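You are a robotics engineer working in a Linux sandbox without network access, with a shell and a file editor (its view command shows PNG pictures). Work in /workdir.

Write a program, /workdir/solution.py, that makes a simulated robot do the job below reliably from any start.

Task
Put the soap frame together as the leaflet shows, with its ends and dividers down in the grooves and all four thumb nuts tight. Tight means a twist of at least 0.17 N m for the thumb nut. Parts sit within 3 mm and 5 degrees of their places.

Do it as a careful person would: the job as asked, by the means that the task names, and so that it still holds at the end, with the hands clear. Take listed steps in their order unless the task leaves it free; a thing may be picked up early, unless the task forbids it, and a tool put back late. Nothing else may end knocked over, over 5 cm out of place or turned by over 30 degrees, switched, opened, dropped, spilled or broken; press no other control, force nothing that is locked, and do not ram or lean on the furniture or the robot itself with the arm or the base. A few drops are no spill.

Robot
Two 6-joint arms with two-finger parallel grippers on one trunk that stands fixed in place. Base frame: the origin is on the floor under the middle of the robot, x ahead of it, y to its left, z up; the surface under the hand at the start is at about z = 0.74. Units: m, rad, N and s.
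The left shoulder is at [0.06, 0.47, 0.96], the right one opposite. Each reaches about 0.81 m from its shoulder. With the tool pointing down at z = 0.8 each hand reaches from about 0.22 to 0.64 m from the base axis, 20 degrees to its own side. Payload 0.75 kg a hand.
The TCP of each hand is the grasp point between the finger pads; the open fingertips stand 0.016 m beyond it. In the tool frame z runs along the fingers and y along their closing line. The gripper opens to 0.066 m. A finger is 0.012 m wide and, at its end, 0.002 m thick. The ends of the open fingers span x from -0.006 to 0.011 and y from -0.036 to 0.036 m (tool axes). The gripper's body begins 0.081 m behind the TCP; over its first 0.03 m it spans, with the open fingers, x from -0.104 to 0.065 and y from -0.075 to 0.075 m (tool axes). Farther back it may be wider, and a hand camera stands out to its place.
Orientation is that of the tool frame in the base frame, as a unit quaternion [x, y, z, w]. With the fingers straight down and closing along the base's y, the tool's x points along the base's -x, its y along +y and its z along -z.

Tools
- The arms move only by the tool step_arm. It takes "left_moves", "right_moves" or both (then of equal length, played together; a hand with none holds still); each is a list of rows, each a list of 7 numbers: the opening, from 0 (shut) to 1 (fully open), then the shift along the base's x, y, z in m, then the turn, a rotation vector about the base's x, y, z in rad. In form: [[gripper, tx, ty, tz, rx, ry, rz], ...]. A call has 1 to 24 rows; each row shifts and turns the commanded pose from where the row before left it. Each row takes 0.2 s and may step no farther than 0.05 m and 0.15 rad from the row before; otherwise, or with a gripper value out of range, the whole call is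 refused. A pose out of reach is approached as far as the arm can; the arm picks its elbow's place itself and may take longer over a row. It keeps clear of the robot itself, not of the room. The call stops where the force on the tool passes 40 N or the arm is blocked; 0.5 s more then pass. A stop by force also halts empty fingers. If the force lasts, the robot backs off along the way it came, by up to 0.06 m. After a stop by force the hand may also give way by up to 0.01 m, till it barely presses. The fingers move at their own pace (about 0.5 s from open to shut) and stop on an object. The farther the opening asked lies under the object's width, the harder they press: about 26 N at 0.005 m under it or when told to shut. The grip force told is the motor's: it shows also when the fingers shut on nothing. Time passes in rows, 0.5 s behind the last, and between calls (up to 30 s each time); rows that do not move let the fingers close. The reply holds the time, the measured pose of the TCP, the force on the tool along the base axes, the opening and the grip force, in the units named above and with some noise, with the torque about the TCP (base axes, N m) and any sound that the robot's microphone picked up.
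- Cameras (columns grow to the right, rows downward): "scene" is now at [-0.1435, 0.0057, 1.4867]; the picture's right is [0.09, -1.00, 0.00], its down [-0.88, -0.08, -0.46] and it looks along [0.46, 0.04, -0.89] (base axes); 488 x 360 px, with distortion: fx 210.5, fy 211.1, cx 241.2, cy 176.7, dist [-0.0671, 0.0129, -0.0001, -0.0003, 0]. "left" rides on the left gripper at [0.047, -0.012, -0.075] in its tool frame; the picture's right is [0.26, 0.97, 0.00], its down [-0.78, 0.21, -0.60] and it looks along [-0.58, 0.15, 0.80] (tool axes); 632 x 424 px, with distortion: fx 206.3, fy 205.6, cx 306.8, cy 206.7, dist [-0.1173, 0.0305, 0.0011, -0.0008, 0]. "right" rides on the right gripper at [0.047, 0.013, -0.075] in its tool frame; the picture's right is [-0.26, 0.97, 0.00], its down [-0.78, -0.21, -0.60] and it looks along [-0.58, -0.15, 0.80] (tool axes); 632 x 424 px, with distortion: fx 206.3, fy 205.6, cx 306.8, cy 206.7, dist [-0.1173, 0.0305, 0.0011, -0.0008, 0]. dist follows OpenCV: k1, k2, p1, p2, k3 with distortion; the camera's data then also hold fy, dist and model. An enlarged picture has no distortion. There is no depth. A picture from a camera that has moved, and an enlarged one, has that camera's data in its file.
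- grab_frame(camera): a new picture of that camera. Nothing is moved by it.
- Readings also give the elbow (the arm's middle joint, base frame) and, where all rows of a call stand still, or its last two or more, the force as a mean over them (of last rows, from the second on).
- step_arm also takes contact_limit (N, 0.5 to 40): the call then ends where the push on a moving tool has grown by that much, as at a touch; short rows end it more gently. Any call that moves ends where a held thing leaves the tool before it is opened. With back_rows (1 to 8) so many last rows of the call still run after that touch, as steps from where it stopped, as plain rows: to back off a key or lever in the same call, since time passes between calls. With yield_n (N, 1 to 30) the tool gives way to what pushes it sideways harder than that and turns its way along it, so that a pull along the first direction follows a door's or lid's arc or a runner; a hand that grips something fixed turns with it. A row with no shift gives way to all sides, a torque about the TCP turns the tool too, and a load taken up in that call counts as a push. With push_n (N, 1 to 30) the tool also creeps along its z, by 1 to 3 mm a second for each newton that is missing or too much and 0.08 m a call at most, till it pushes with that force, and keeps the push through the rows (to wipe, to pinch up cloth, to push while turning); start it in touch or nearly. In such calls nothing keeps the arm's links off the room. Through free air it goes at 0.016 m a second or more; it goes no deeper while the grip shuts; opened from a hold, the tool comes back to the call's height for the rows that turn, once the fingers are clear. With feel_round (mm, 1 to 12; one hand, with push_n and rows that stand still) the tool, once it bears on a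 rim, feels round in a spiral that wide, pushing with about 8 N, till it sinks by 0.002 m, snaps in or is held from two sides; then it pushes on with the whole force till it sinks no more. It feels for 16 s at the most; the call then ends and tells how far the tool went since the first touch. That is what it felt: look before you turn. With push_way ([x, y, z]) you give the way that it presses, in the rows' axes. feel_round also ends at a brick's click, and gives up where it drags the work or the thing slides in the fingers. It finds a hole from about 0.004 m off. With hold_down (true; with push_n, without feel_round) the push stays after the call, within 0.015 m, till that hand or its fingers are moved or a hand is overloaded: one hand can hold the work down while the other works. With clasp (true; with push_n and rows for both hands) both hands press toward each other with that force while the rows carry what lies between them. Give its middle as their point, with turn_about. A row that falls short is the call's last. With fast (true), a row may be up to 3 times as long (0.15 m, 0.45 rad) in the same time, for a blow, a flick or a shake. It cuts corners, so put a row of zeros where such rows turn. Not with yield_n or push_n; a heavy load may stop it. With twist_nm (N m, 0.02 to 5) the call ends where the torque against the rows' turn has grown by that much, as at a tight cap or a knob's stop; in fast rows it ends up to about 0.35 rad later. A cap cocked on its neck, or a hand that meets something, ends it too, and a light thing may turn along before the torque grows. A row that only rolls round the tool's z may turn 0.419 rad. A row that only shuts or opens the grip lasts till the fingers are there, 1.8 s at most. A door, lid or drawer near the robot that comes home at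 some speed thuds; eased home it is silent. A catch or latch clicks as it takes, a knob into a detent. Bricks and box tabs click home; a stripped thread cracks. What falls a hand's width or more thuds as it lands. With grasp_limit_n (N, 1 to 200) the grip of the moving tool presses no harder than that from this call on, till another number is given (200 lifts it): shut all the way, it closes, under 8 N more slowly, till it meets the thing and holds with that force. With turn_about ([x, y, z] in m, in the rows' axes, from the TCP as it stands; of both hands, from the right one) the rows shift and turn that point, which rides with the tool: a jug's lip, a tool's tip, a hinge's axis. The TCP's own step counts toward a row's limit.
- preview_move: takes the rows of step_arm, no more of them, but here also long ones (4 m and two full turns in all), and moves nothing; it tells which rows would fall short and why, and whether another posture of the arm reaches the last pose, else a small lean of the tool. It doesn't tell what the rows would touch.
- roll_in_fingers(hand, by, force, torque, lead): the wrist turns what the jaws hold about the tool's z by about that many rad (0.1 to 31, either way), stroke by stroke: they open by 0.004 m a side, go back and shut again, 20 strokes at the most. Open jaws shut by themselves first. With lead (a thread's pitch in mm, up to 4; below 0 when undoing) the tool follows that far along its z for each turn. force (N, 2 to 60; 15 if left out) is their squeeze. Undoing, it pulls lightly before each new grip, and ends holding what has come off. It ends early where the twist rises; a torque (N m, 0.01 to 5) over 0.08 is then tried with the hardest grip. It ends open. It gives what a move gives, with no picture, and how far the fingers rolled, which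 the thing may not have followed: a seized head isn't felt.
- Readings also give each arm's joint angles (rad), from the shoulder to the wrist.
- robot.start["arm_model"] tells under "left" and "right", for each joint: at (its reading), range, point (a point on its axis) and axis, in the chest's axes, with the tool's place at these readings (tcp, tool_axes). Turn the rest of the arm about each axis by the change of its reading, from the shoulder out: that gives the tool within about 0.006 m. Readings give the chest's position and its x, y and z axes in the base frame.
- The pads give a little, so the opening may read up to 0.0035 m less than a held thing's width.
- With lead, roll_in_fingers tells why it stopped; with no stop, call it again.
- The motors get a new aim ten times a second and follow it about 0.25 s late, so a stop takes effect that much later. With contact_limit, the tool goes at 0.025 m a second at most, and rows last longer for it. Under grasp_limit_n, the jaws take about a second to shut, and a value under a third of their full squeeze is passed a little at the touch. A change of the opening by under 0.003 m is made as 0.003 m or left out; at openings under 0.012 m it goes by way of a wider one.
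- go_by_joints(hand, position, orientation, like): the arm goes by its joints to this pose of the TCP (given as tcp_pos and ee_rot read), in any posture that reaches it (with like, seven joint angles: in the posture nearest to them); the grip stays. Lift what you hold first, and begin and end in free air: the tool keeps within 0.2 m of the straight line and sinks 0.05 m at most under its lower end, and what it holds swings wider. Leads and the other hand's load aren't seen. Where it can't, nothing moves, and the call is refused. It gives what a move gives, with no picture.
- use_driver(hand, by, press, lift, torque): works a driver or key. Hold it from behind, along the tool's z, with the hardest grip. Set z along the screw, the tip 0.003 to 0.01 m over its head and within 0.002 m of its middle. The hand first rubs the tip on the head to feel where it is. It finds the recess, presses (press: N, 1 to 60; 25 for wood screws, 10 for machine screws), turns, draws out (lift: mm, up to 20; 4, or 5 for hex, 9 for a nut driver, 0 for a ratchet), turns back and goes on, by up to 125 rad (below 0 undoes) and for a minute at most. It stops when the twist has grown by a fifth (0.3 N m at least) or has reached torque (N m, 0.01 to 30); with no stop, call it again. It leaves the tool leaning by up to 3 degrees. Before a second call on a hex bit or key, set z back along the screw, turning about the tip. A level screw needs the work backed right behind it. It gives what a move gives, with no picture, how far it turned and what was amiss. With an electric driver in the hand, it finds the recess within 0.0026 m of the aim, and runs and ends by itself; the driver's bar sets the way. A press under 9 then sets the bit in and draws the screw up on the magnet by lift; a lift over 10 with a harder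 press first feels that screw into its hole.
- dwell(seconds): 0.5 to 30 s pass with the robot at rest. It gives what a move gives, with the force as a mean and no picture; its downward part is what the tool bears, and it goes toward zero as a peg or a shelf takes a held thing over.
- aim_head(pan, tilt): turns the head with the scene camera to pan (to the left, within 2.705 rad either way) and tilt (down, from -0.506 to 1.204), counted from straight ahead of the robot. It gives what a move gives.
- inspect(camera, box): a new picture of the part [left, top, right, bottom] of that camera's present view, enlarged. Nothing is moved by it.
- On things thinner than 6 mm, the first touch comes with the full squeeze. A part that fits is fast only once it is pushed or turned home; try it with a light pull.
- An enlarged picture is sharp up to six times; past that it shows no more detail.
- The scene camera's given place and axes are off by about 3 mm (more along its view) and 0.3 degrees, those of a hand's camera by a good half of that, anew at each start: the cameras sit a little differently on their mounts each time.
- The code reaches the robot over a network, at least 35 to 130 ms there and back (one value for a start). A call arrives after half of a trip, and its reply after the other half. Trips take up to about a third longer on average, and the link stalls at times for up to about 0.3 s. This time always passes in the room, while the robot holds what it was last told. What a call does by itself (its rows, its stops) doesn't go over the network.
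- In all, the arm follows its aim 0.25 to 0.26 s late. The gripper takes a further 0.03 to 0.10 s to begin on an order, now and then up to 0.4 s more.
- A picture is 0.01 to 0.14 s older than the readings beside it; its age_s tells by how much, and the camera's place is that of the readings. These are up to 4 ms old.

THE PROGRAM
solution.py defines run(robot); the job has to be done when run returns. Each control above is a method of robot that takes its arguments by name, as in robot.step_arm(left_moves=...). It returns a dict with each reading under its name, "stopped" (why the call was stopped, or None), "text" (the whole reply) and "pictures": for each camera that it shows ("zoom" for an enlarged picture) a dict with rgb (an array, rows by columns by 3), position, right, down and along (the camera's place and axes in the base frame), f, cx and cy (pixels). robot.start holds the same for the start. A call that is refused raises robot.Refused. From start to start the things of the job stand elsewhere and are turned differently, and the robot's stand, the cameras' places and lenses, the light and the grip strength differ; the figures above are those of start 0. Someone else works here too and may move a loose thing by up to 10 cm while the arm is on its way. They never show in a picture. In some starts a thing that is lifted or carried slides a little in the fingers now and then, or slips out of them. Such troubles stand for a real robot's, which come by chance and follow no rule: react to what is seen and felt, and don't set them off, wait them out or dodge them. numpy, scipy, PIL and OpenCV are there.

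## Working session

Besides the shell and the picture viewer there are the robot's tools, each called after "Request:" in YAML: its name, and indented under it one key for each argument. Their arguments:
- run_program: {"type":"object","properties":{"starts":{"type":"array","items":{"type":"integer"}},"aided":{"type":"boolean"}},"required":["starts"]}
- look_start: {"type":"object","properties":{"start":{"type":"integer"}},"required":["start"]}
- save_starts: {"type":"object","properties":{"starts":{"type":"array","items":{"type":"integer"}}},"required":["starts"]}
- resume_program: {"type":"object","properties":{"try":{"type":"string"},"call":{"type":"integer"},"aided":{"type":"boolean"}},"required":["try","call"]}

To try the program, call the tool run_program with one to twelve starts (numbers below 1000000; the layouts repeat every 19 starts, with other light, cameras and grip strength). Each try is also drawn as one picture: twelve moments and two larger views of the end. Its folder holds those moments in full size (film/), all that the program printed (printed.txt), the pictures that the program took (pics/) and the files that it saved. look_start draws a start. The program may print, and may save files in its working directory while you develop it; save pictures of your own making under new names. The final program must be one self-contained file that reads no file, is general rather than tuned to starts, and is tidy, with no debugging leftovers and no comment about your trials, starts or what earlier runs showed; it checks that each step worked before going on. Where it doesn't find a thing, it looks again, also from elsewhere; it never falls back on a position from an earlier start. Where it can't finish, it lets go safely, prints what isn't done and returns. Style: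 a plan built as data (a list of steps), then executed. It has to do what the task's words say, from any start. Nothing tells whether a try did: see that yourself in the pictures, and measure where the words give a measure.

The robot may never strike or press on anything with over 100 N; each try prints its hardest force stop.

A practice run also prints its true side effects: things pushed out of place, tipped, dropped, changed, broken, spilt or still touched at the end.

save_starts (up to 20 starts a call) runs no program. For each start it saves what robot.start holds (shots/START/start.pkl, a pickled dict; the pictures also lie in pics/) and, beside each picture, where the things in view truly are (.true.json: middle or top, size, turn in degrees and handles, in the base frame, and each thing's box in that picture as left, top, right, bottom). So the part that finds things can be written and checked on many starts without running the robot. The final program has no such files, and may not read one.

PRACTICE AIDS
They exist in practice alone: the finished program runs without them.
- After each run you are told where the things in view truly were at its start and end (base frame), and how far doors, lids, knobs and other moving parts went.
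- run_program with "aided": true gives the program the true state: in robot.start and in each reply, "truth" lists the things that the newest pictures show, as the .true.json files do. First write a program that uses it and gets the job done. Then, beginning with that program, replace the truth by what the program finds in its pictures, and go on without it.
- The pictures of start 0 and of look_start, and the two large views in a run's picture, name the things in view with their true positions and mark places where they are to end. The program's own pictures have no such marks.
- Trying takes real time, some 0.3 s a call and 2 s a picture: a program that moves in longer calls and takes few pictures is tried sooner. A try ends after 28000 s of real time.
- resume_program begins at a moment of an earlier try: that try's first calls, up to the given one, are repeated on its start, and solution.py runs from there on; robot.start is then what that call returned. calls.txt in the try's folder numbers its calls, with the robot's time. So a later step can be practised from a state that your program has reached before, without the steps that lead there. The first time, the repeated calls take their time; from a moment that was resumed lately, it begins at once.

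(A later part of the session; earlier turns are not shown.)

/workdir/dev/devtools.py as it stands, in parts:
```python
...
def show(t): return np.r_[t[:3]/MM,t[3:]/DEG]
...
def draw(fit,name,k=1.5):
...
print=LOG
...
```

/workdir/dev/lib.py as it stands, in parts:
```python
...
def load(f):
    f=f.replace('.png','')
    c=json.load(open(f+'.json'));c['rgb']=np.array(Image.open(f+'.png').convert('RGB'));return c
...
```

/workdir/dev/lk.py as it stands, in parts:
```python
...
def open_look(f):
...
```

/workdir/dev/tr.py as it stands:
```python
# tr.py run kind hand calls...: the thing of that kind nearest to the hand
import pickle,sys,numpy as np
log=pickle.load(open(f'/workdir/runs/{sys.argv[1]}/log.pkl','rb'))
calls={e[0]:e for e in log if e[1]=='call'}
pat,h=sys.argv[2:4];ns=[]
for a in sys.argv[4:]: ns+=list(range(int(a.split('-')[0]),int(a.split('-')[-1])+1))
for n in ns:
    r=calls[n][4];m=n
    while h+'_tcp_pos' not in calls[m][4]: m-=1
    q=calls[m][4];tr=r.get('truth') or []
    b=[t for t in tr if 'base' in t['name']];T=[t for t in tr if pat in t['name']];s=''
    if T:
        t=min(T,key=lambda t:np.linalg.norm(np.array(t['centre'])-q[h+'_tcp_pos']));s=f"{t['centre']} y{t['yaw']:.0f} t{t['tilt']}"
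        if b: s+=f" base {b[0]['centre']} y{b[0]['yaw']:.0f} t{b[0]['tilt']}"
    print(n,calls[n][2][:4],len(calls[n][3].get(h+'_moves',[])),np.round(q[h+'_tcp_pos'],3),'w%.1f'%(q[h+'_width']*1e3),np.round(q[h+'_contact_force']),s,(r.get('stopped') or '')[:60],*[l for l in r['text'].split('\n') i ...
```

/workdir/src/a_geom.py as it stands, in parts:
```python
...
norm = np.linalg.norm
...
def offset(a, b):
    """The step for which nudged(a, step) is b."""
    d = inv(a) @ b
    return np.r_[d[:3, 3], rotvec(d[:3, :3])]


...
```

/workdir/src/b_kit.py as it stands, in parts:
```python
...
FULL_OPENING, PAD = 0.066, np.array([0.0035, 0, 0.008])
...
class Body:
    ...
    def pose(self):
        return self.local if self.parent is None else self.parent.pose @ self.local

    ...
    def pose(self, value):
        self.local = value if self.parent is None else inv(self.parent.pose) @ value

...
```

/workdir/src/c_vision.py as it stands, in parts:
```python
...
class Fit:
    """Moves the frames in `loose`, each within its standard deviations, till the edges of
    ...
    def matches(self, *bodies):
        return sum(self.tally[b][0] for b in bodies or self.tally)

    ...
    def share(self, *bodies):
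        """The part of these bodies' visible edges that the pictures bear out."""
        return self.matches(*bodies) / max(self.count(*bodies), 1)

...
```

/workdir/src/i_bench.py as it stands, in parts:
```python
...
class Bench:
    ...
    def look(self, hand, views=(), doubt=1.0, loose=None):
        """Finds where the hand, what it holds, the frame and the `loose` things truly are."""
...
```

```bash
cd /workdir && cat > dev/t35.py <<'EOF'
import sys
A=sys.argv[1:]
exec(open('/workdir/dev/lk.py').read())
_F=Fit.__init__
def F(self,views,bodies,scenery,loose,wide=True):
    _F(self,views,bodies,scenery,loose,wide)
    if len(loose)==1:
        f=list(loose)[0];print('  ',f.kind,len(views),'%.2f %.0f'%(self.share(),self.matches()),show(offset(self.before[f],f.local)),show(offset(pose(PAD),f.local)) if f.kind=='pads' else show(self.doubt[f]))
Fit.__init__=F
for n in A[1:]:
    job,st,args=open_look(f'/workdir/runs/{A[0]}/look{int(n):04d}.pkl');print(n)
    try: draw(job.look(*args),f'/tmp/lk/{n}.jpg',1)
    except Setback as e: print(e)
EOF
OMP_NUM_THREADS=1 python3 dev/t35.py 020_start5 357 369 | tr -s ' '| cut -c1-140; grep -n "def gripper_shape" -A26 src/b_kit.py;  grep -n "def plate_shape" -A16 src/b_kit.py
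```

```text
 camera 1 1.00 7 [ 1.8 0.5 -1.1 -0. 0. -0. ] [0.3 0.4 0.8 0.1 0.1 0.1]
 camera 1 1.00 7 [ 0.8 -0.4 2.4 0. 0. 0. ] [0.3 0.4 0.8 0.1 0.1 0.1]
357
 base 1 0.69 166 [ 1.7 -4.4 -0. -0. -0. 1.6] [0.1 0.1 0. 0. 0. 0.1]
 base 1 0.68 163 [ 1.7 -4.4 -0. -0. -0. 1.7] [0.1 0.1 0. 0. 0. 0.1]
 hand 1 0.95 156 [ 9.5 2.6 4. 0.5 -0.2 -0.4] [0.3 0.3 0.3 0.1 0.1 0.1]
 base 2 0.79 377 [ 0. -0. -0. -0. -0. -0.1] [0.1 0.1 0. 0. 0. 0. ]
 pads 2 0.18 13 [-0.7 0. -0.3 1.2 -2.8 0.1] [-0.7 0. -0.3 1.2 -2.8 0.1]
 pads 2 0.17 12 [-0.7 0.1 -0.8 0.8 -3.5 -0.3] [-0.7 0.1 -0.8 0.8 -3.5 -0.3]
 pads 2 0.57 38 [ 2.6 2.2 -3.2 4. -9.9 1.6] [ 3.2 2.2 -2.6 3.8 -21.9 2. ]
 pads 2 0.21 17 [ 4.9 -0.8 1.4 2.1 -0.4 1.4] [ 5.1 -0.8 0.4 2.2 11.6 1.1]
 pads 2 0.45 33 [-0.8 0.6 11.4 1.2 -3.3 0.3] [ -5.4 0.6 10.1 1.1 -27.3 0.5]
 pads 2 0.22 17 [-0.6 -0.5 -2.5 1.7 -4.3 1.5] [-1.5 -0.5 -2. 2. 19.7 1.2]
 pads 2 0.41 31 [ 1.5 0. 14.7 1.2 9.2 0.6] [ -7.4 0. 12.8 1. -26.8 1. ]
 pads 2 0.29 23 [12.2 -0.2 3.2 1.7 1.7 2.3] [11.8 -0.2 -4.5 2.3 37.7 1.7]
 pads 2 0.33 26 [ 0.1 0.5 11.7 1.1 16.3 -0.3] [ -8.6 0.5 7.9 1.2 -31.7 0.1]
 pads 2 0.24 20 [ 5.6 -0.9 -0.2 1.7 -0.1 1.2] [ 3.6 -0.9 -4.3 2.1 47.9 0.4]
 pads 2 0.24 15 [-6.4 -0. 4.9 0.7 -1.6 -0.5] [ -7.5 -0. -3.1 0.9 -61.6 -0.1]
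 pads 2 0.27 19 [ 9.4 -0.7 -5.5 1.3 2.6 0.2] [ -0.1 -0.7 -10.9 1.3 62.6 -0.5]
 pads 2 0.23 14 [-4.9 -0.1 3.6 0.5 2.2 -0.8] [ -4.9 -0.1 -3.6 0.9 -69.8 -0.4]
 pads 2 0.32 25 [11.5 -0.1 -3.3 1.2 -6.9 0.8] [ 0.4 -0.1 -11.9 1.6 65.1 -0. ]
 pads 2 0.42 31 [ 3.7 2.3 -0.6 0.6 -27.9 0.5] [ 3.7 2.3 -0.6 0.6 -27.9 0.5]
the divider is not seen in the right fingers
369
 base 1 0.84 201 [ 0.1 -0.3 -0. 0. 0. 0. ] [0.1 0.1 0. 0. 0. 0.1]
 hand 1 0.98 157 [ 8.2 2.3 4. 0.4 0. -0. ] [0.3 0.3 0.3 0.1 0.1 0.1]
 base 2 0.90 420 [-0. 0. -0. 0. -0. -0.] [0. 0.1 0. 0. 0. 0. ]
 pads 2 0.15 11 [-2.7 0. -2.4 0.3 1.6 0.2] [-2.7 0. -2.4 0.3 1.6 0.2]
 pads 2 0.22 17 [ -5.2 2.1 -2.9 1.7 -11.5 1.5] [ -5.2 2.1 -2.9 1.7 -11.5 1.5]
 pads 2 0.57 44 [ 5. 1.3 -1. 4.7 -8.7 2.1] [ 5.1 1.3 0. 4.5 -20.7 2.6]
 pads 2 0.25 17 [ 6.9 -0.9 2.7 2.2 -3.2 2.3] [ 7.3 -0.9 1.2 2.4 8.8 2. ]
 pads 2 0.62 48 [-0.4 -0.3 16.3 4.2 3.2 1.8] [ -7. -0.3 14.7 3.8 -20.8 2.6]
 pads 2 0.24 19 [-4.7 -1. 3.6 1.7 -2.4 0.9] [-2.8 -1. 5.2 1.9 21.6 0.6]
 pads 2 0.41 30 [ 3.2 0.3 13.4 1.1 10.7 0.5] [ -5.3 0.3 12.7 0.9 -25.3 0.8]
 pads 2 0.29 22 [14.1 -0.1 5.2 1.4 3.1 2.6] [14.4 -0.1 -4.1 2.2 39.1 2.1]
 pads 2 0.31 24 [ 1.3 0.5 10.2 1. 15.7 -0.1] [ -6.7 0.5 7.8 1. -32.3 0.4]
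 pads 2 0.37 29 [-0.5 -1.3 -4.4 1.2 9.2 1.1] [-3.6 -1.3 -2.6 1.6 57.2 0.5]
 pads 2 0.25 16 [-7.2 0.4 3.2 0.9 3.5 -0.4] [ -6.4 0.4 -4.6 1. -56.5 0.1]
 pads 2 0.25 20 [ 9.9 -0.5 -4.3 0.9 3.9 0.8] [ 1.3 -0.5 -10.7 1.2 63.9 0.3]
 pads 2 0.22 13 [-2.4 -0.3 4.5 0.3 1.4 -0.7] [ -5. -0.3 -0.9 0.7 -70.6 -0.4]
 pads 2 0.34 24 [ 8.1 -0.4 -5. 0.4 -2.8 1.3] [-2.3 -0.4 -9.2 1.2 69.2 0.8]
 pads 2 0.66 52 [ 4.5 2.2 -0.8 4.9 -20.9 2.1] [ 4.5 2.2 -0.8 4.9 -20.9 2.1]
215:def gripper_shape(millimetres, margin=0.0):
216-    """Fingers, rail, both cameras and wrist of a gripper at this opening, in the tool's axes."""
217-    shape = Shape()
218-    for sign, sections in itertools.product((-1, 1), FINGER):
219-        shape.solid("robot", finger_points(sections, millimetres * MM, sign))
220-    for low, high in GRIPPER_BOXES * MM:
221-        shape.box("robot", low - margin, high + margin)
222-    return shape
223-
224-
225-# In millimetres and the tool's axes; a finger's cross-section is its z, x span and y span.
226-FINGERTIP = (16, (-1.2, 8.8), (-0.2, 1.4))
227-FINGER = [[FINGERTIP, (-45, (-22, 22), (4, 27))],
228-          [(-35, (-18, 22), (4, 24)), (-50, (-27, 31), (4, 27)), (-73, (-19, 22), (4, 27))]]
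229-GRIPPER_BOXES = np.array([[(-25, -75, -101), (30, 75, -73)], [(30, -25, -94), (65, 25, -68)],
230-                          [(-113, -23, -137), (-20, 23, -93)], [(-36, -36, -225), (36, 36, -101)]])
231-SHAPES = {"board": Shape().block("board", BOARD * (-0.5, -0.5, -1), BOARD * (0.5, 0.5, 0)),
232-          "rack": rack_shape(), "base": base_shape(), "side": side_shape(), "nut": nut_shape(),
233-          "end": plate_shape("end", "wood"), "divider": plate_shape("divider", "teal"),
234-          "leaflet": leaflet_shape(), "trunk": trunk_shape(), "fingertips": fingertip_shape(),
235-          "table": Shape().box("table", (0, -0.7, TABLE_Z - 0.2), (1.0, 0.9, TABLE_Z)),
236-          "limb": Shape().box("robot", (-0.03, -0.03, -0.03), (0.03, 0.03, 0.33))}
237-
238-
239-def clearance(shape, at, bodies, most=0.03):
240-    """The least gap between a shape at this pose and the bodies; `most` if it is wider."""
241-    middle, wire = carry(at, shape.middle), carry(at, shape.wire)
164:def plate_shape(kind, material):
165-    """Its width lies along x and its thickness along y."""
166-    size = np.array([PLATE_WIDTH, THICK[kind], WALL])
167-    return Shape().rounded_block(material, size * (-0.5, -0.5, 0), size * (0.5, 0.5, 1), PLATE_ROUNDING)
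168-
169-
170-def nut_shape():
171-    profile = [(COLLAR_TOP, KNURL_R), (NUT_TOP - 0.8 * MM, KNURL_R), (NUT_TOP, NUT_R)]
172-    shape = Shape().lathed("brass", 0, 0, profile)
173-    shape.rings += [(0, 0, COLLAR_TOP, KNURL_R), (0, 0, NUT_TOP, NUT_R)]
174-    shape.rods.append((0, 0, COLLAR_TOP, NUT_TOP - MM, KNURL_R))
175-    shape.cylinder("brass", 0, 0, COLLAR_R, 0, COLLAR_TOP, rings=(0,))
176-    return shape.cylinder("hole", 0, 0, BORE_R, -2e-5, NUT_TOP + 2e-5, rings=(0, NUT_TOP), flanks=False)
177-
178-
179-def leaflet_shape():
180-    """It stands like a roof with its ridge along x; the face toward -y is ruled into panels."""
```

```bash
cd /workdir && python3 dev/tr.py 020_start5 divider left 539-559 | cut -c1-220; cat src/e_arm.py | sed -n 95,273p
```

```text
539 step 11 [0.417 0.076 0.842] w2.9 [ 10. -13.  -1.] [0.431, 0.078, 0.809] y-90 t88 base [0.426, 0.031, 0.795] y-89 t0 
540 step 1 [0.417 0.076 0.842] w2.9 [ 3. -4. -1.] [0.432, 0.078, 0.809] y-90 t88 base [0.426, 0.031, 0.795] y-89 t0 
541 insp 0 [0.417 0.076 0.842] w2.9 [ 3. -4. -1.] [0.432, 0.078, 0.809] y-90 t88 base [0.426, 0.031, 0.795] y-89 t0 
542 insp 0 [0.417 0.076 0.842] w2.9 [ 3. -4. -1.] [0.432, 0.078, 0.809] y-90 t88 base [0.426, 0.031, 0.795] y-89 t0 
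543 grab 0 [0.417 0.076 0.842] w2.9 [ 3. -4. -1.] [0.432, 0.078, 0.809] y-90 t88 base [0.426, 0.031, 0.795] y-89 t0 
544 step 4 [0.416 0.075 0.87 ] w2.9 [ 0. -1. -8.] [0.43, 0.077, 0.836] y-90 t89 base [0.426, 0.031, 0.795] y-89 t0 
545 step 4 [0.416 0.075 0.933] w2.9 [ 0. -1. -6.] [0.43, 0.076, 0.899] y-90 t89 base [0.426, 0.031, 0.795] y-89 t0 
546 step 2 [0.416 0.074 0.948] w2.9 [-0. -1. -6.] [0.43, 0.075, 0.915] y-90 t89 base [0.426, 0.031, 0.795] y-89 t0 
547 step 13 [0.281 0.055 0.95 ] w2.9 [ 5. -9. -2.] [0.281, 0.069, 0.917] y-1 t94 base [0.426, 0.031, 0.795] y-89 t0 
548 step 4 [0.281 0.055 0.848] w2.9 [ 1. -3.  4.] [0.281, 0.068, 0.815] y0 t94 base [0.426, 0.031, 0.795] y-89 t0 
549 insp 0 [0.281 0.055 0.848] w2.9 [ 1. -3.  4.] [0.281, 0.068, 0.815] y0 t94 base [0.426, 0.031, 0.795] y-89 t0 
550 insp 0 [0.281 0.055 0.848] w2.9 [ 1. -3.  4.] [0.281, 0.068, 0.814] y0 t94 base [0.426, 0.031, 0.795] y-89 t0 
551 grab 0 [0.281 0.055 0.848] w2.9 [ 1. -3.  4.] [0.281, 0.068, 0.814] y0 t94 base [0.426, 0.031, 0.795] y-89 t0 
552 step 24 [0.285 0.075 0.826] w3.1 [-0.  6. 13.] [0.29, 0.06, 0.797] y1 t136 base [0.426, 0.031, 0.795] y-89 t0 
553 step 23 [0.286 0.097 0.806] w4.1 [-11.  17.  24.] [0.297, 0.072, 0.791] y-2 t159 base [0.426, 0.031, 0.795] y-89 t0 
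554 step 2 [0.287 0.101 0.8  ] w4.3 [-4. 18. 33.] [0.298, 0.075, 0.788] y-3 t165 base [0.426, 0.03, 0.795] y-89 t0 
555 step 1 [0.285 0.1   0.798] w3.1 [1. 4. 7.] [0.299, 0.074, 0.787] y2 t167 base [0.426, 0.03, 0.795] y-89 t0 
556 step 1 [0.285 0.1   0.796] w25.9 [-2.  1.  5.] [0.299, 0.075, 0.779] y2 t179 base [0.426, 0.03, 0.795] y-89 t0 
557 step 14 [0.28  0.107 0.792] w25.9 [ 3. -3. -8.] [0.299, 0.075, 0.779] y2 t180 base [0.426, 0.03, 0.795] y-89 t0 
558 step 24 [0.387 0.279 0.966] w25.9 [11. -2. -2.] [0.333, 0.064, 0.751] y147 t90 base [0.47, -0.063, 0.795] y-91 t0 
559 step 10 [0.31  0.462 1.041] w25.9 [ 9. -0.  2.] [0.333, 0.064, 0.751] y147 t90 base [0.47, -0.063, 0.795] y-91 t0 
    def __init__(self, link, name):
        super().__init__("hand")
        self.link, self.name = link, name
        start = link.robot.start
        self.chain = Chain(start, name)
        self.error = np.zeros(6)
        self.limbs = [Body("limb"), Body("limb")]
        self.take_reading(start)
        self.opening = self.width
        self.rejoin()
        self.eye = Eye(link, name, Body("camera", inv(self.read) @ camera_pose(start["pictures"][name]), self))
        self.pads, self.held = Body("pads", pose(PAD), self), None
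        self.rest = pose(self.chain.shoulder * (1, 1.28, 1) + (0.19, 0, 0.09), DOWN)

    def take(self, part):
        """Notes that the fingers have shut on the part, which centres it between them."""
        self.pads.local, self.held = pose(PAD), part
        part.attach(self.pads)
        part.local = shifted(part.local, -Y * carry(part.local, part.shape.middle)[1])

    def drop(self, onto=None):
        """Notes that the part has left the fingers."""
        self.held.attach(onto)
        self.held = None

    @property
    def grasp(self):
        """The tool's pose in the axes of what it holds."""
        return inv(self.held.pose) @ self.pose

    def heading(self, tool):
        to = carry(tool, self.chain.wrist_in_tool) - self.chain.shoulder
        return rot(Z * np.arctan2(to[1], to[0]))

    def with_error(self, tool, sign):
        shift, turn = sign * self.error.reshape(2, 3) @ self.heading(tool).T
        return pose(tool[:3, 3] + shift, rot(turn) @ tool[:3, :3])

    def reading_at(self, tool):
        """What the motors would read with the tool truly at this pose."""
        guess = self.with_error(tool, -1)
        return guess @ inv(self.with_error(guess, 1)) @ tool

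    def pose_at(self, q):
        return self.with_error(self.chain.forward(q), 1)

    def joints_at(self, tool):
        return self.chain.inverse(self.reading_at(tool))

    def reaches(self, tool, spare=0.012):
        return self.chain.reaches(self.with_error(tool, -1), spare)

    def learn_error(self):
        self.error = (gap(self.read, self.pose).reshape(2, 3) @ self.heading(self.read)).ravel()

    def take_reading(self, reply):
        self.read = pose(reply[self.name + "_tcp_pos"], Rotation.from_quat(reply[self.name + "_ee_rot"]).as_matrix())
        self.q = self.chain.inverse(self.read)
        self.pose = self.with_error(self.read, 1)
        self.width, self.twist = reply[self.name + "_width"], reply[self.name + "_wrist_torque"][2]
        self.shape = gripper_shape(round(self.width / MM))
        bones = self.chain.bones(self.q)
        for limb, a, b in zip(self.limbs, bones, bones[1:]):
            across, along = self.heading(self.read)[:, 1], unit(b - a)
            limb.pose = pose(a, np.c_[np.cross(across, along), across, along])

    def rejoin(self):
        """Takes up a command that the robot has set by itself, and from which the arm has sagged."""
        self.learned = np.zeros((2, 6))
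        self.aim = self.chain.forward(self.q + 0.68 * self.trail(self.q).mean(0))

    def restate(self):
        """Gives the command outright, in free air, so that it is known exactly."""
        with contextlib.suppress(self.link.robot.Refused):
            self.link.call("go_by_joints", hand=self.name, position=self.aim[:3, 3].tolist(), like=np.insert(self.q, 2, 0).tolist(),
                           orientation=Rotation.from_matrix(self.aim[:3, :3]).as_quat().tolist())

    def trail(self, q):
        return self.chain.trail(q) + self.learned

    def send(self, aims, turn_per_row=0.145, **options):
        rows = []
        for aim in aims:
            step, self.aim = gap(self.aim, aim), aim
            n = int(max(norm(step[:3]) / 0.048, norm(step[3:]) / turn_per_row)) + 1
            rows += [[float(v) for v in (np.clip(self.opening / FULL_OPENING, 0, 1), *step / n)]] * n
        for first in range(0, len(rows), 24):
            reply = self.link.call("step_arm", **{self.name + "_moves": rows[first:first + 24]}, **options)
            if reply["stopped"]:
                self.rejoin()
                raise Setback(f"the {self.name} arm was stopped: {reply['stopped']}")

    def follow(self, path, free=True, rest=0, **options):
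        """Draws the joints along the path; `free` says that nothing will be touched."""
        anchor, way, aims = self.q, np.zeros(6), []
        far = abs(path[-1] - self.q)[:3].max() > 0.15
        if far:
            self.learned[:] = 0.5 * (self.learned + self.learned.mean(0))
        for q in path:
            going = abs(q - anchor) > 0.0004
            way, anchor = np.where(going, np.sign(q - anchor), way), np.where(going, q, anchor)
            down, up = self.trail(q)
            aims.append(self.chain.forward(q + (up + down) / 2 + way * (up - down) / 2))
        self.send(aims + aims[-1:] * rest, **options)
        self.link.note("follow", self.name, path[-1], way, self.q, self.learned, free)  # DEV
        if free:
            short = np.clip(path[-1] - self.q, -0.04, 0.04) * abs(way)
            gain = np.where(abs(short) > 0.006, 0.85, 0.5)
            self.learned += gain * short * np.where([way < 0, way > 0], 1, 0.8 if far else 0.3)
            self.learned[0] = np.minimum(self.learned[0], self.learned[1] + np.ptp(self.chain.trail(self.q), axis=0))

    def line(self, q, goal, pace):
        """Joint angles along the straight line from q to the goal, `pace` metres apart."""
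        here = self.chain.forward(q)
        step = gap(here, self.reading_at(goal))
        n = int(max(norm(step[:3]) / pace, norm(step[3:]) / (4 * pace))) + 1
        return [self.chain.inverse(pose(here[:3, 3] + t * step[:3], rot(t * step[3:]) @ here[:3, :3]))
                for t in np.arange(1, n + 1) / n]

    def swing(self, q, goal):
        """Joint angles from q to the goal with all joints turning evenly, eased at both ends."""
        turn = self.joints_at(goal) - q
        poses = [self.chain.forward(q + t * turn) for t in np.linspace(0, 1, 5)]
        steps = np.array([gap(a, b) for a, b in zip(poses, poses[1:])])
        n = int(4 * max(norm(steps[:, :3], axis=1).max() / 0.04, norm(steps[:, 3:], axis=1).max() / 0.135)) + 1
        return [q + t * turn for t in (*(np.arange(n) + 0.5) / n, 1)]

    def move(self, goal, pace=0.02, **options):
        self.follow(self.line(self.q, goal, pace), **options)

    def settle(self, goal, slack, point=(0, 0, 0), tries=8, hover=0.0):
        """Creeps on till the tool's `point` is within `slack` (base axes) of where the goal has it.
        With `hover` it stays that much higher, where the shoulder alone will lower it to the goal."""
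        tip = pose(point)
        for attempt in range(tries):
            miss, effect = gap(self.pose @ tip, goal @ tip), self.chain.effect(self.q, point)
            if hover:
                lowering = np.eye(6) - np.outer(effect[:, 1] / effect[2, 1] - np.eye(6)[2], np.eye(6)[2])
                miss, effect = lowering @ miss + hover * np.eye(6)[2], lowering @ effect
            if abs(miss / slack).max() < 1 + 0.1 * attempt:
                return
            self.follow([self.q + easiest_step(effect / slack[:, None], miss / slack)])

    def sink(self, depth, point=(0, 0, 0), free=False):
        """Lowers the tool by the shoulder alone, which leaves its aim undisturbed."""
        turn = -depth / self.chain.effect(self.q, point)[2, 1] * np.eye(6)[1]
        self.follow([self.q + turn / 2, self.q + turn], free=free)

    def roll(self, angle, per_row=0.41, **options):
        """Turns the tool about its own z, which is the way to tighten a nut."""
        turns = np.linspace(0, angle, int(abs(angle) / per_row) + 2)[1:]
        self.send([self.aim @ level((0, 0, 0), turn) for turn in turns], per_row, **options)

    def mean_twist(self):
        twists = [self.twist]
        for _ in range(2):
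            self.link.call("dwell", seconds=0.5)
            twists.append(self.twist)
        return np.mean(twists)

    def grip(self, opening, **options):
        self.opening = opening
        self.send([self.aim], **options)

    def relax(self):
        """Stops pressing on whatever the tool touches."""
        self.follow([self.q], free=False)


def easiest_step(effect, miss):
    """The joint step that best removes the miss; each joint that moves adds some scatter."""
    options = []
    for chosen in itertools.product((0, 1), repeat=6):
        used = effect * chosen
        step = np.linalg.solve(used.T @ used + 100 * np.eye(6), used.T @ miss) * chosen
        options.append((norm(effect @ step - miss) ** 2 + (0.0006 * norm(used)) ** 2 + 1e6 * (not any(chosen)), step))
    return min(options, key=lambda option: option[0])[1]
```

```bash
cd /workdir && cat > dev/t36.py <<'EOF'
exec(open('/workdir/dev/lk.py').read())
for d in sorted(glob.glob('/workdir/runs/0[12]*')):
    fs=sorted(glob.glob(d+'/look*.pkl'));last={};o=[];N=0
    for f in fs:
        try: st=pickle.load(open(f,'rb'))
        except Exception: continue
        B=st['B']
        for k,(h,p) in enumerate(((B[-6],B[-5]),(B[-3],B[-2]))):
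            if h.get('held'):
                if k in last and last[k][0]==h['held']:
                    c=show(offset(last[k][1],p['local']));N+=1
                    if norm(c[:3])>3.5 or norm(c[3:])>5: o.append(f"{last[k][2]}:{h['held'][1]}:{norm(c[:3]):.0f}mm/{c[4]:.0f}")
                last[k]=(h['held'],p['local'],st['n']+1)
            else: last.pop(k,None)
    if fs: print(d.split('/')[-1],N,*o)
EOF
OMP_NUM_THREADS=1 python3 dev/t36.py; cat src/k_nuts.py src/f_link.py src/z_run.py
```

```text
018_start0 37
018_start12 62 321:7:2mm/6 325:7:8mm/-2 335:7:5mm/-2 768:14:5mm/4 1067:14:4mm/-2
018_start17 42 571:13:6mm/-0 612:13:5mm/13
018_start4 100 26:10:19mm/-0 80:9:4mm/0 354:8:5mm/3 403:8:2mm/-8 690:12:4mm/4 767:12:5mm/-2 1545:13:4mm/-0 1631:13:5mm/-2
018_start6 34 347:7:4mm/0 959:14:4mm/-1
018_start9 60 622:7:2mm/-6 1160:14:4mm/3 1341:13:4mm/3
020_start1 60
020_start10 37 895:13:4mm/-1
020_start15 17
020_start5 48 369:7:16mm/-21 400:7:4mm/-1 451:7:7mm/-2 470:7:2mm/15 475:7:3mm/-18 497:7:3mm/-5 533:7:3mm/14 538:7:3mm/-15
# ---------------------------------------------------------------- turning nuts

TURNING_OPENING, WRIST_SWING = 0.046, 2.7
# Readings of the twist in N m, which include about 0.04 of the wrist's own friction.
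SEATING, TIGHT, FIRM = 0.14, 0.24, 0.30
NUT_OFFSET, BEARING_DOWN = 0.001, 0.002


class Tightener(Fitter):
    """Runs nuts down their studs, stroke by stroke of the wrist."""

    def wound_back(self, hand, seat, lift=0.0):
        """The tool pose over the nut from which the wrist has its whole stroke before it."""
        height = NUT_GRIP + lift + np.clip(seat.heights(seat.part)[0] - 0.002, 0, THREAD_START)
        tool = upright_over(hand, seat.place + Z * height)
        return tool @ level((0, 0, 0), hand.joints_at(tool)[5] - WRIST_SWING) @ pose(-X * NUT_OFFSET)

    def stroke(self, hand, free_turn):
        """Turns the nut, after `free_turn` by feel, till the twist is firm, the fingers slip or
        the wrist runs out; gives the highest twist."""
        if free_turn > 0:
            hand.roll(min(free_turn, hand.q[5] + WRIST_SWING))
        best, barren = 0, 0
        while best < FIRM and barren < 4 and hand.q[5] > -WRIST_SWING + 0.05:
            hand.roll(0.07 if best > SEATING else min(0.25, hand.q[5] + WRIST_SWING))
            twist = hand.mean_twist() if max(hand.twist, best) > SEATING else hand.twist
            barren = barren + 1 if twist < best + 0.01 and best > SEATING else 0
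            best = max(best, twist)
            if best > SEATING: print(self.link.n, "   q6 %.2f twist %.2f" % (hand.q[5], twist), self.dev_truth("nut"))  # DEV
        return best

    def tighten(self, seat):
        nut, base = seat.part, self.scene.base
        able = [hand for hand in self.hands if can_turn_nut(hand, seat.place, self.scene.obstacles(base), 0.008)]
        if not able:
            raise Setback("no hand has room to turn this nut")
        hand = max(able, key=lambda h: h.chain.spare(upright_over(h, seat.place)))
        self.make_way(hand)
        hand.opening = TURNING_OPENING
        self.travel(hand, self.raised(hand, self.wound_back(hand, seat, 0.035), 0))
        self.look(hand, self.close_up(hand, nut))
        hand.move(self.wound_back(hand, seat), pace=0.008)
        for count in range(14):
            frame_view = [self.head.zoom(surroundings(base))] if count % 2 else []
            fit = self.look(hand, [hand.eye.zoom(surroundings(nut)), *frame_view], 0.5)
            if fit.share(nut) < 0.4:
                self.scene.lose(nut)
                raise Setback("the nut is no longer seen on its stud")
            if not can_turn_nut(hand, seat.place, self.scene.obstacles(base), 0.005):
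                raise Setback("the frame has crept out of reach")
            height = seat.heights(nut)[0]
            n = self.link.n  # DEV
            hand.settle(self.wound_back(hand, seat), spread([0.5, 0.5, 1], [0.8, 0.8, 6]), Z * PAD[2], tries=6)
            print(self.link.n, " settled in", self.link.n - n, show(offset(self.wound_back(hand, seat), hand.pose)), "nut z %.2f sh %.2f" % (1000 * height, fit.share(nut)), self.dev_truth("nut"))  # DEV
            self.shut(hand, "nut", pose(rotation=DOWN))
            hold = inv(hand.pose) @ nut.pose
            hand.sink(BEARING_DOWN)
            twist = self.stroke(hand, (height - 0.0012) / PITCH * 2 * np.pi)
            if (hand.pose @ hold)[2, 3] > nut.place[2] + 0.003 and height > THREAD_START - 0.002:
                seat.vacate()
                nut.pose = hand.pose @ hold
                hand.take(nut)
                raise Setback("the nut has ridden up instead of taking the thread")
            hand.relax()
            hand.grip(TURNING_OPENING)
            if twist > TIGHT and height < 0.0025:
                seat.tight = True
                self.rise(hand, 0.05)
                return self.look(hand, [hand.eye.zoom(surroundings(nut)), self.head.zoom(surroundings(base))])
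            hand.roll(hand.q[5] - WRIST_SWING)
        raise Setback("the nut does not come tight")


class Setback(Exception):
    """A step did not go as it should."""


class Link:
    """The robot's calls, with both hands kept up to date from the replies."""

    def __init__(self, robot):
        self.robot = robot
        self.log = []  # DEV
        self.n = 0  # DEV
        self.hands = [Hand(self, name) for name in ("left", "right")]

    def note(self, *what):  # DEV
        self.log.append((self.n, *[np.copy(w) if isinstance(w, np.ndarray) else w for w in what]))  # DEV

    def call(self, name, **arguments):
        reply = getattr(self.robot, name)(**arguments)
        self.n += 1  # DEV
        self.last = reply  # DEV
        self.note("call", name, arguments, {k: v for k, v in reply.items() if k != "pictures"})  # DEV
        if "left_tcp_pos" in reply:
            self.reading = {k: v for k, v in reply.items() if k != "pictures"}  # DEV
            for hand in self.hands:
                hand.take_reading(reply)
        return reply


class Eye:
    """One of the cameras."""

    def __init__(self, link, name, camera):
        self.link, self.name, self.camera = link, name, camera
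        self.lens = View(link.robot.start["pictures"][name], camera)

    def wide(self):
        return View(self.link.call("grab_frame", camera=self.name)["pictures"][self.name], self.camera)

    def zoom(self, points, most=6.5):
        """An enlarged view that holds the points."""
        size = self.lens.size
        pixels = np.clip(self.lens.project(np.reshape(points, (-1, 3))), 0, size)
        half = size / 2 * np.clip(1.1 * (np.ptp(pixels, axis=0) / size).max(), 1 / most, 0.6)
        middle = np.clip((pixels.min(0) + pixels.max(0)) / 2, half, size - half)
        box = [int(round(v)) for v in (*(middle - half), *(middle + half))]
        return View(self.link.call("inspect", camera=self.name, box=box)["pictures"]["zoom"], self.camera)


def run(robot):
    job = Job(robot)
    for _ in range(2):
        if not all(attempt(job, step) for step in PLAN) or not job.undone():
            break
    attempt(job, (Job.stand_clear,), tries=3)
    print("Not done: " + "; ".join(job.undone()) if job.undone() else "The soap frame is together and its nuts are tight.")
```

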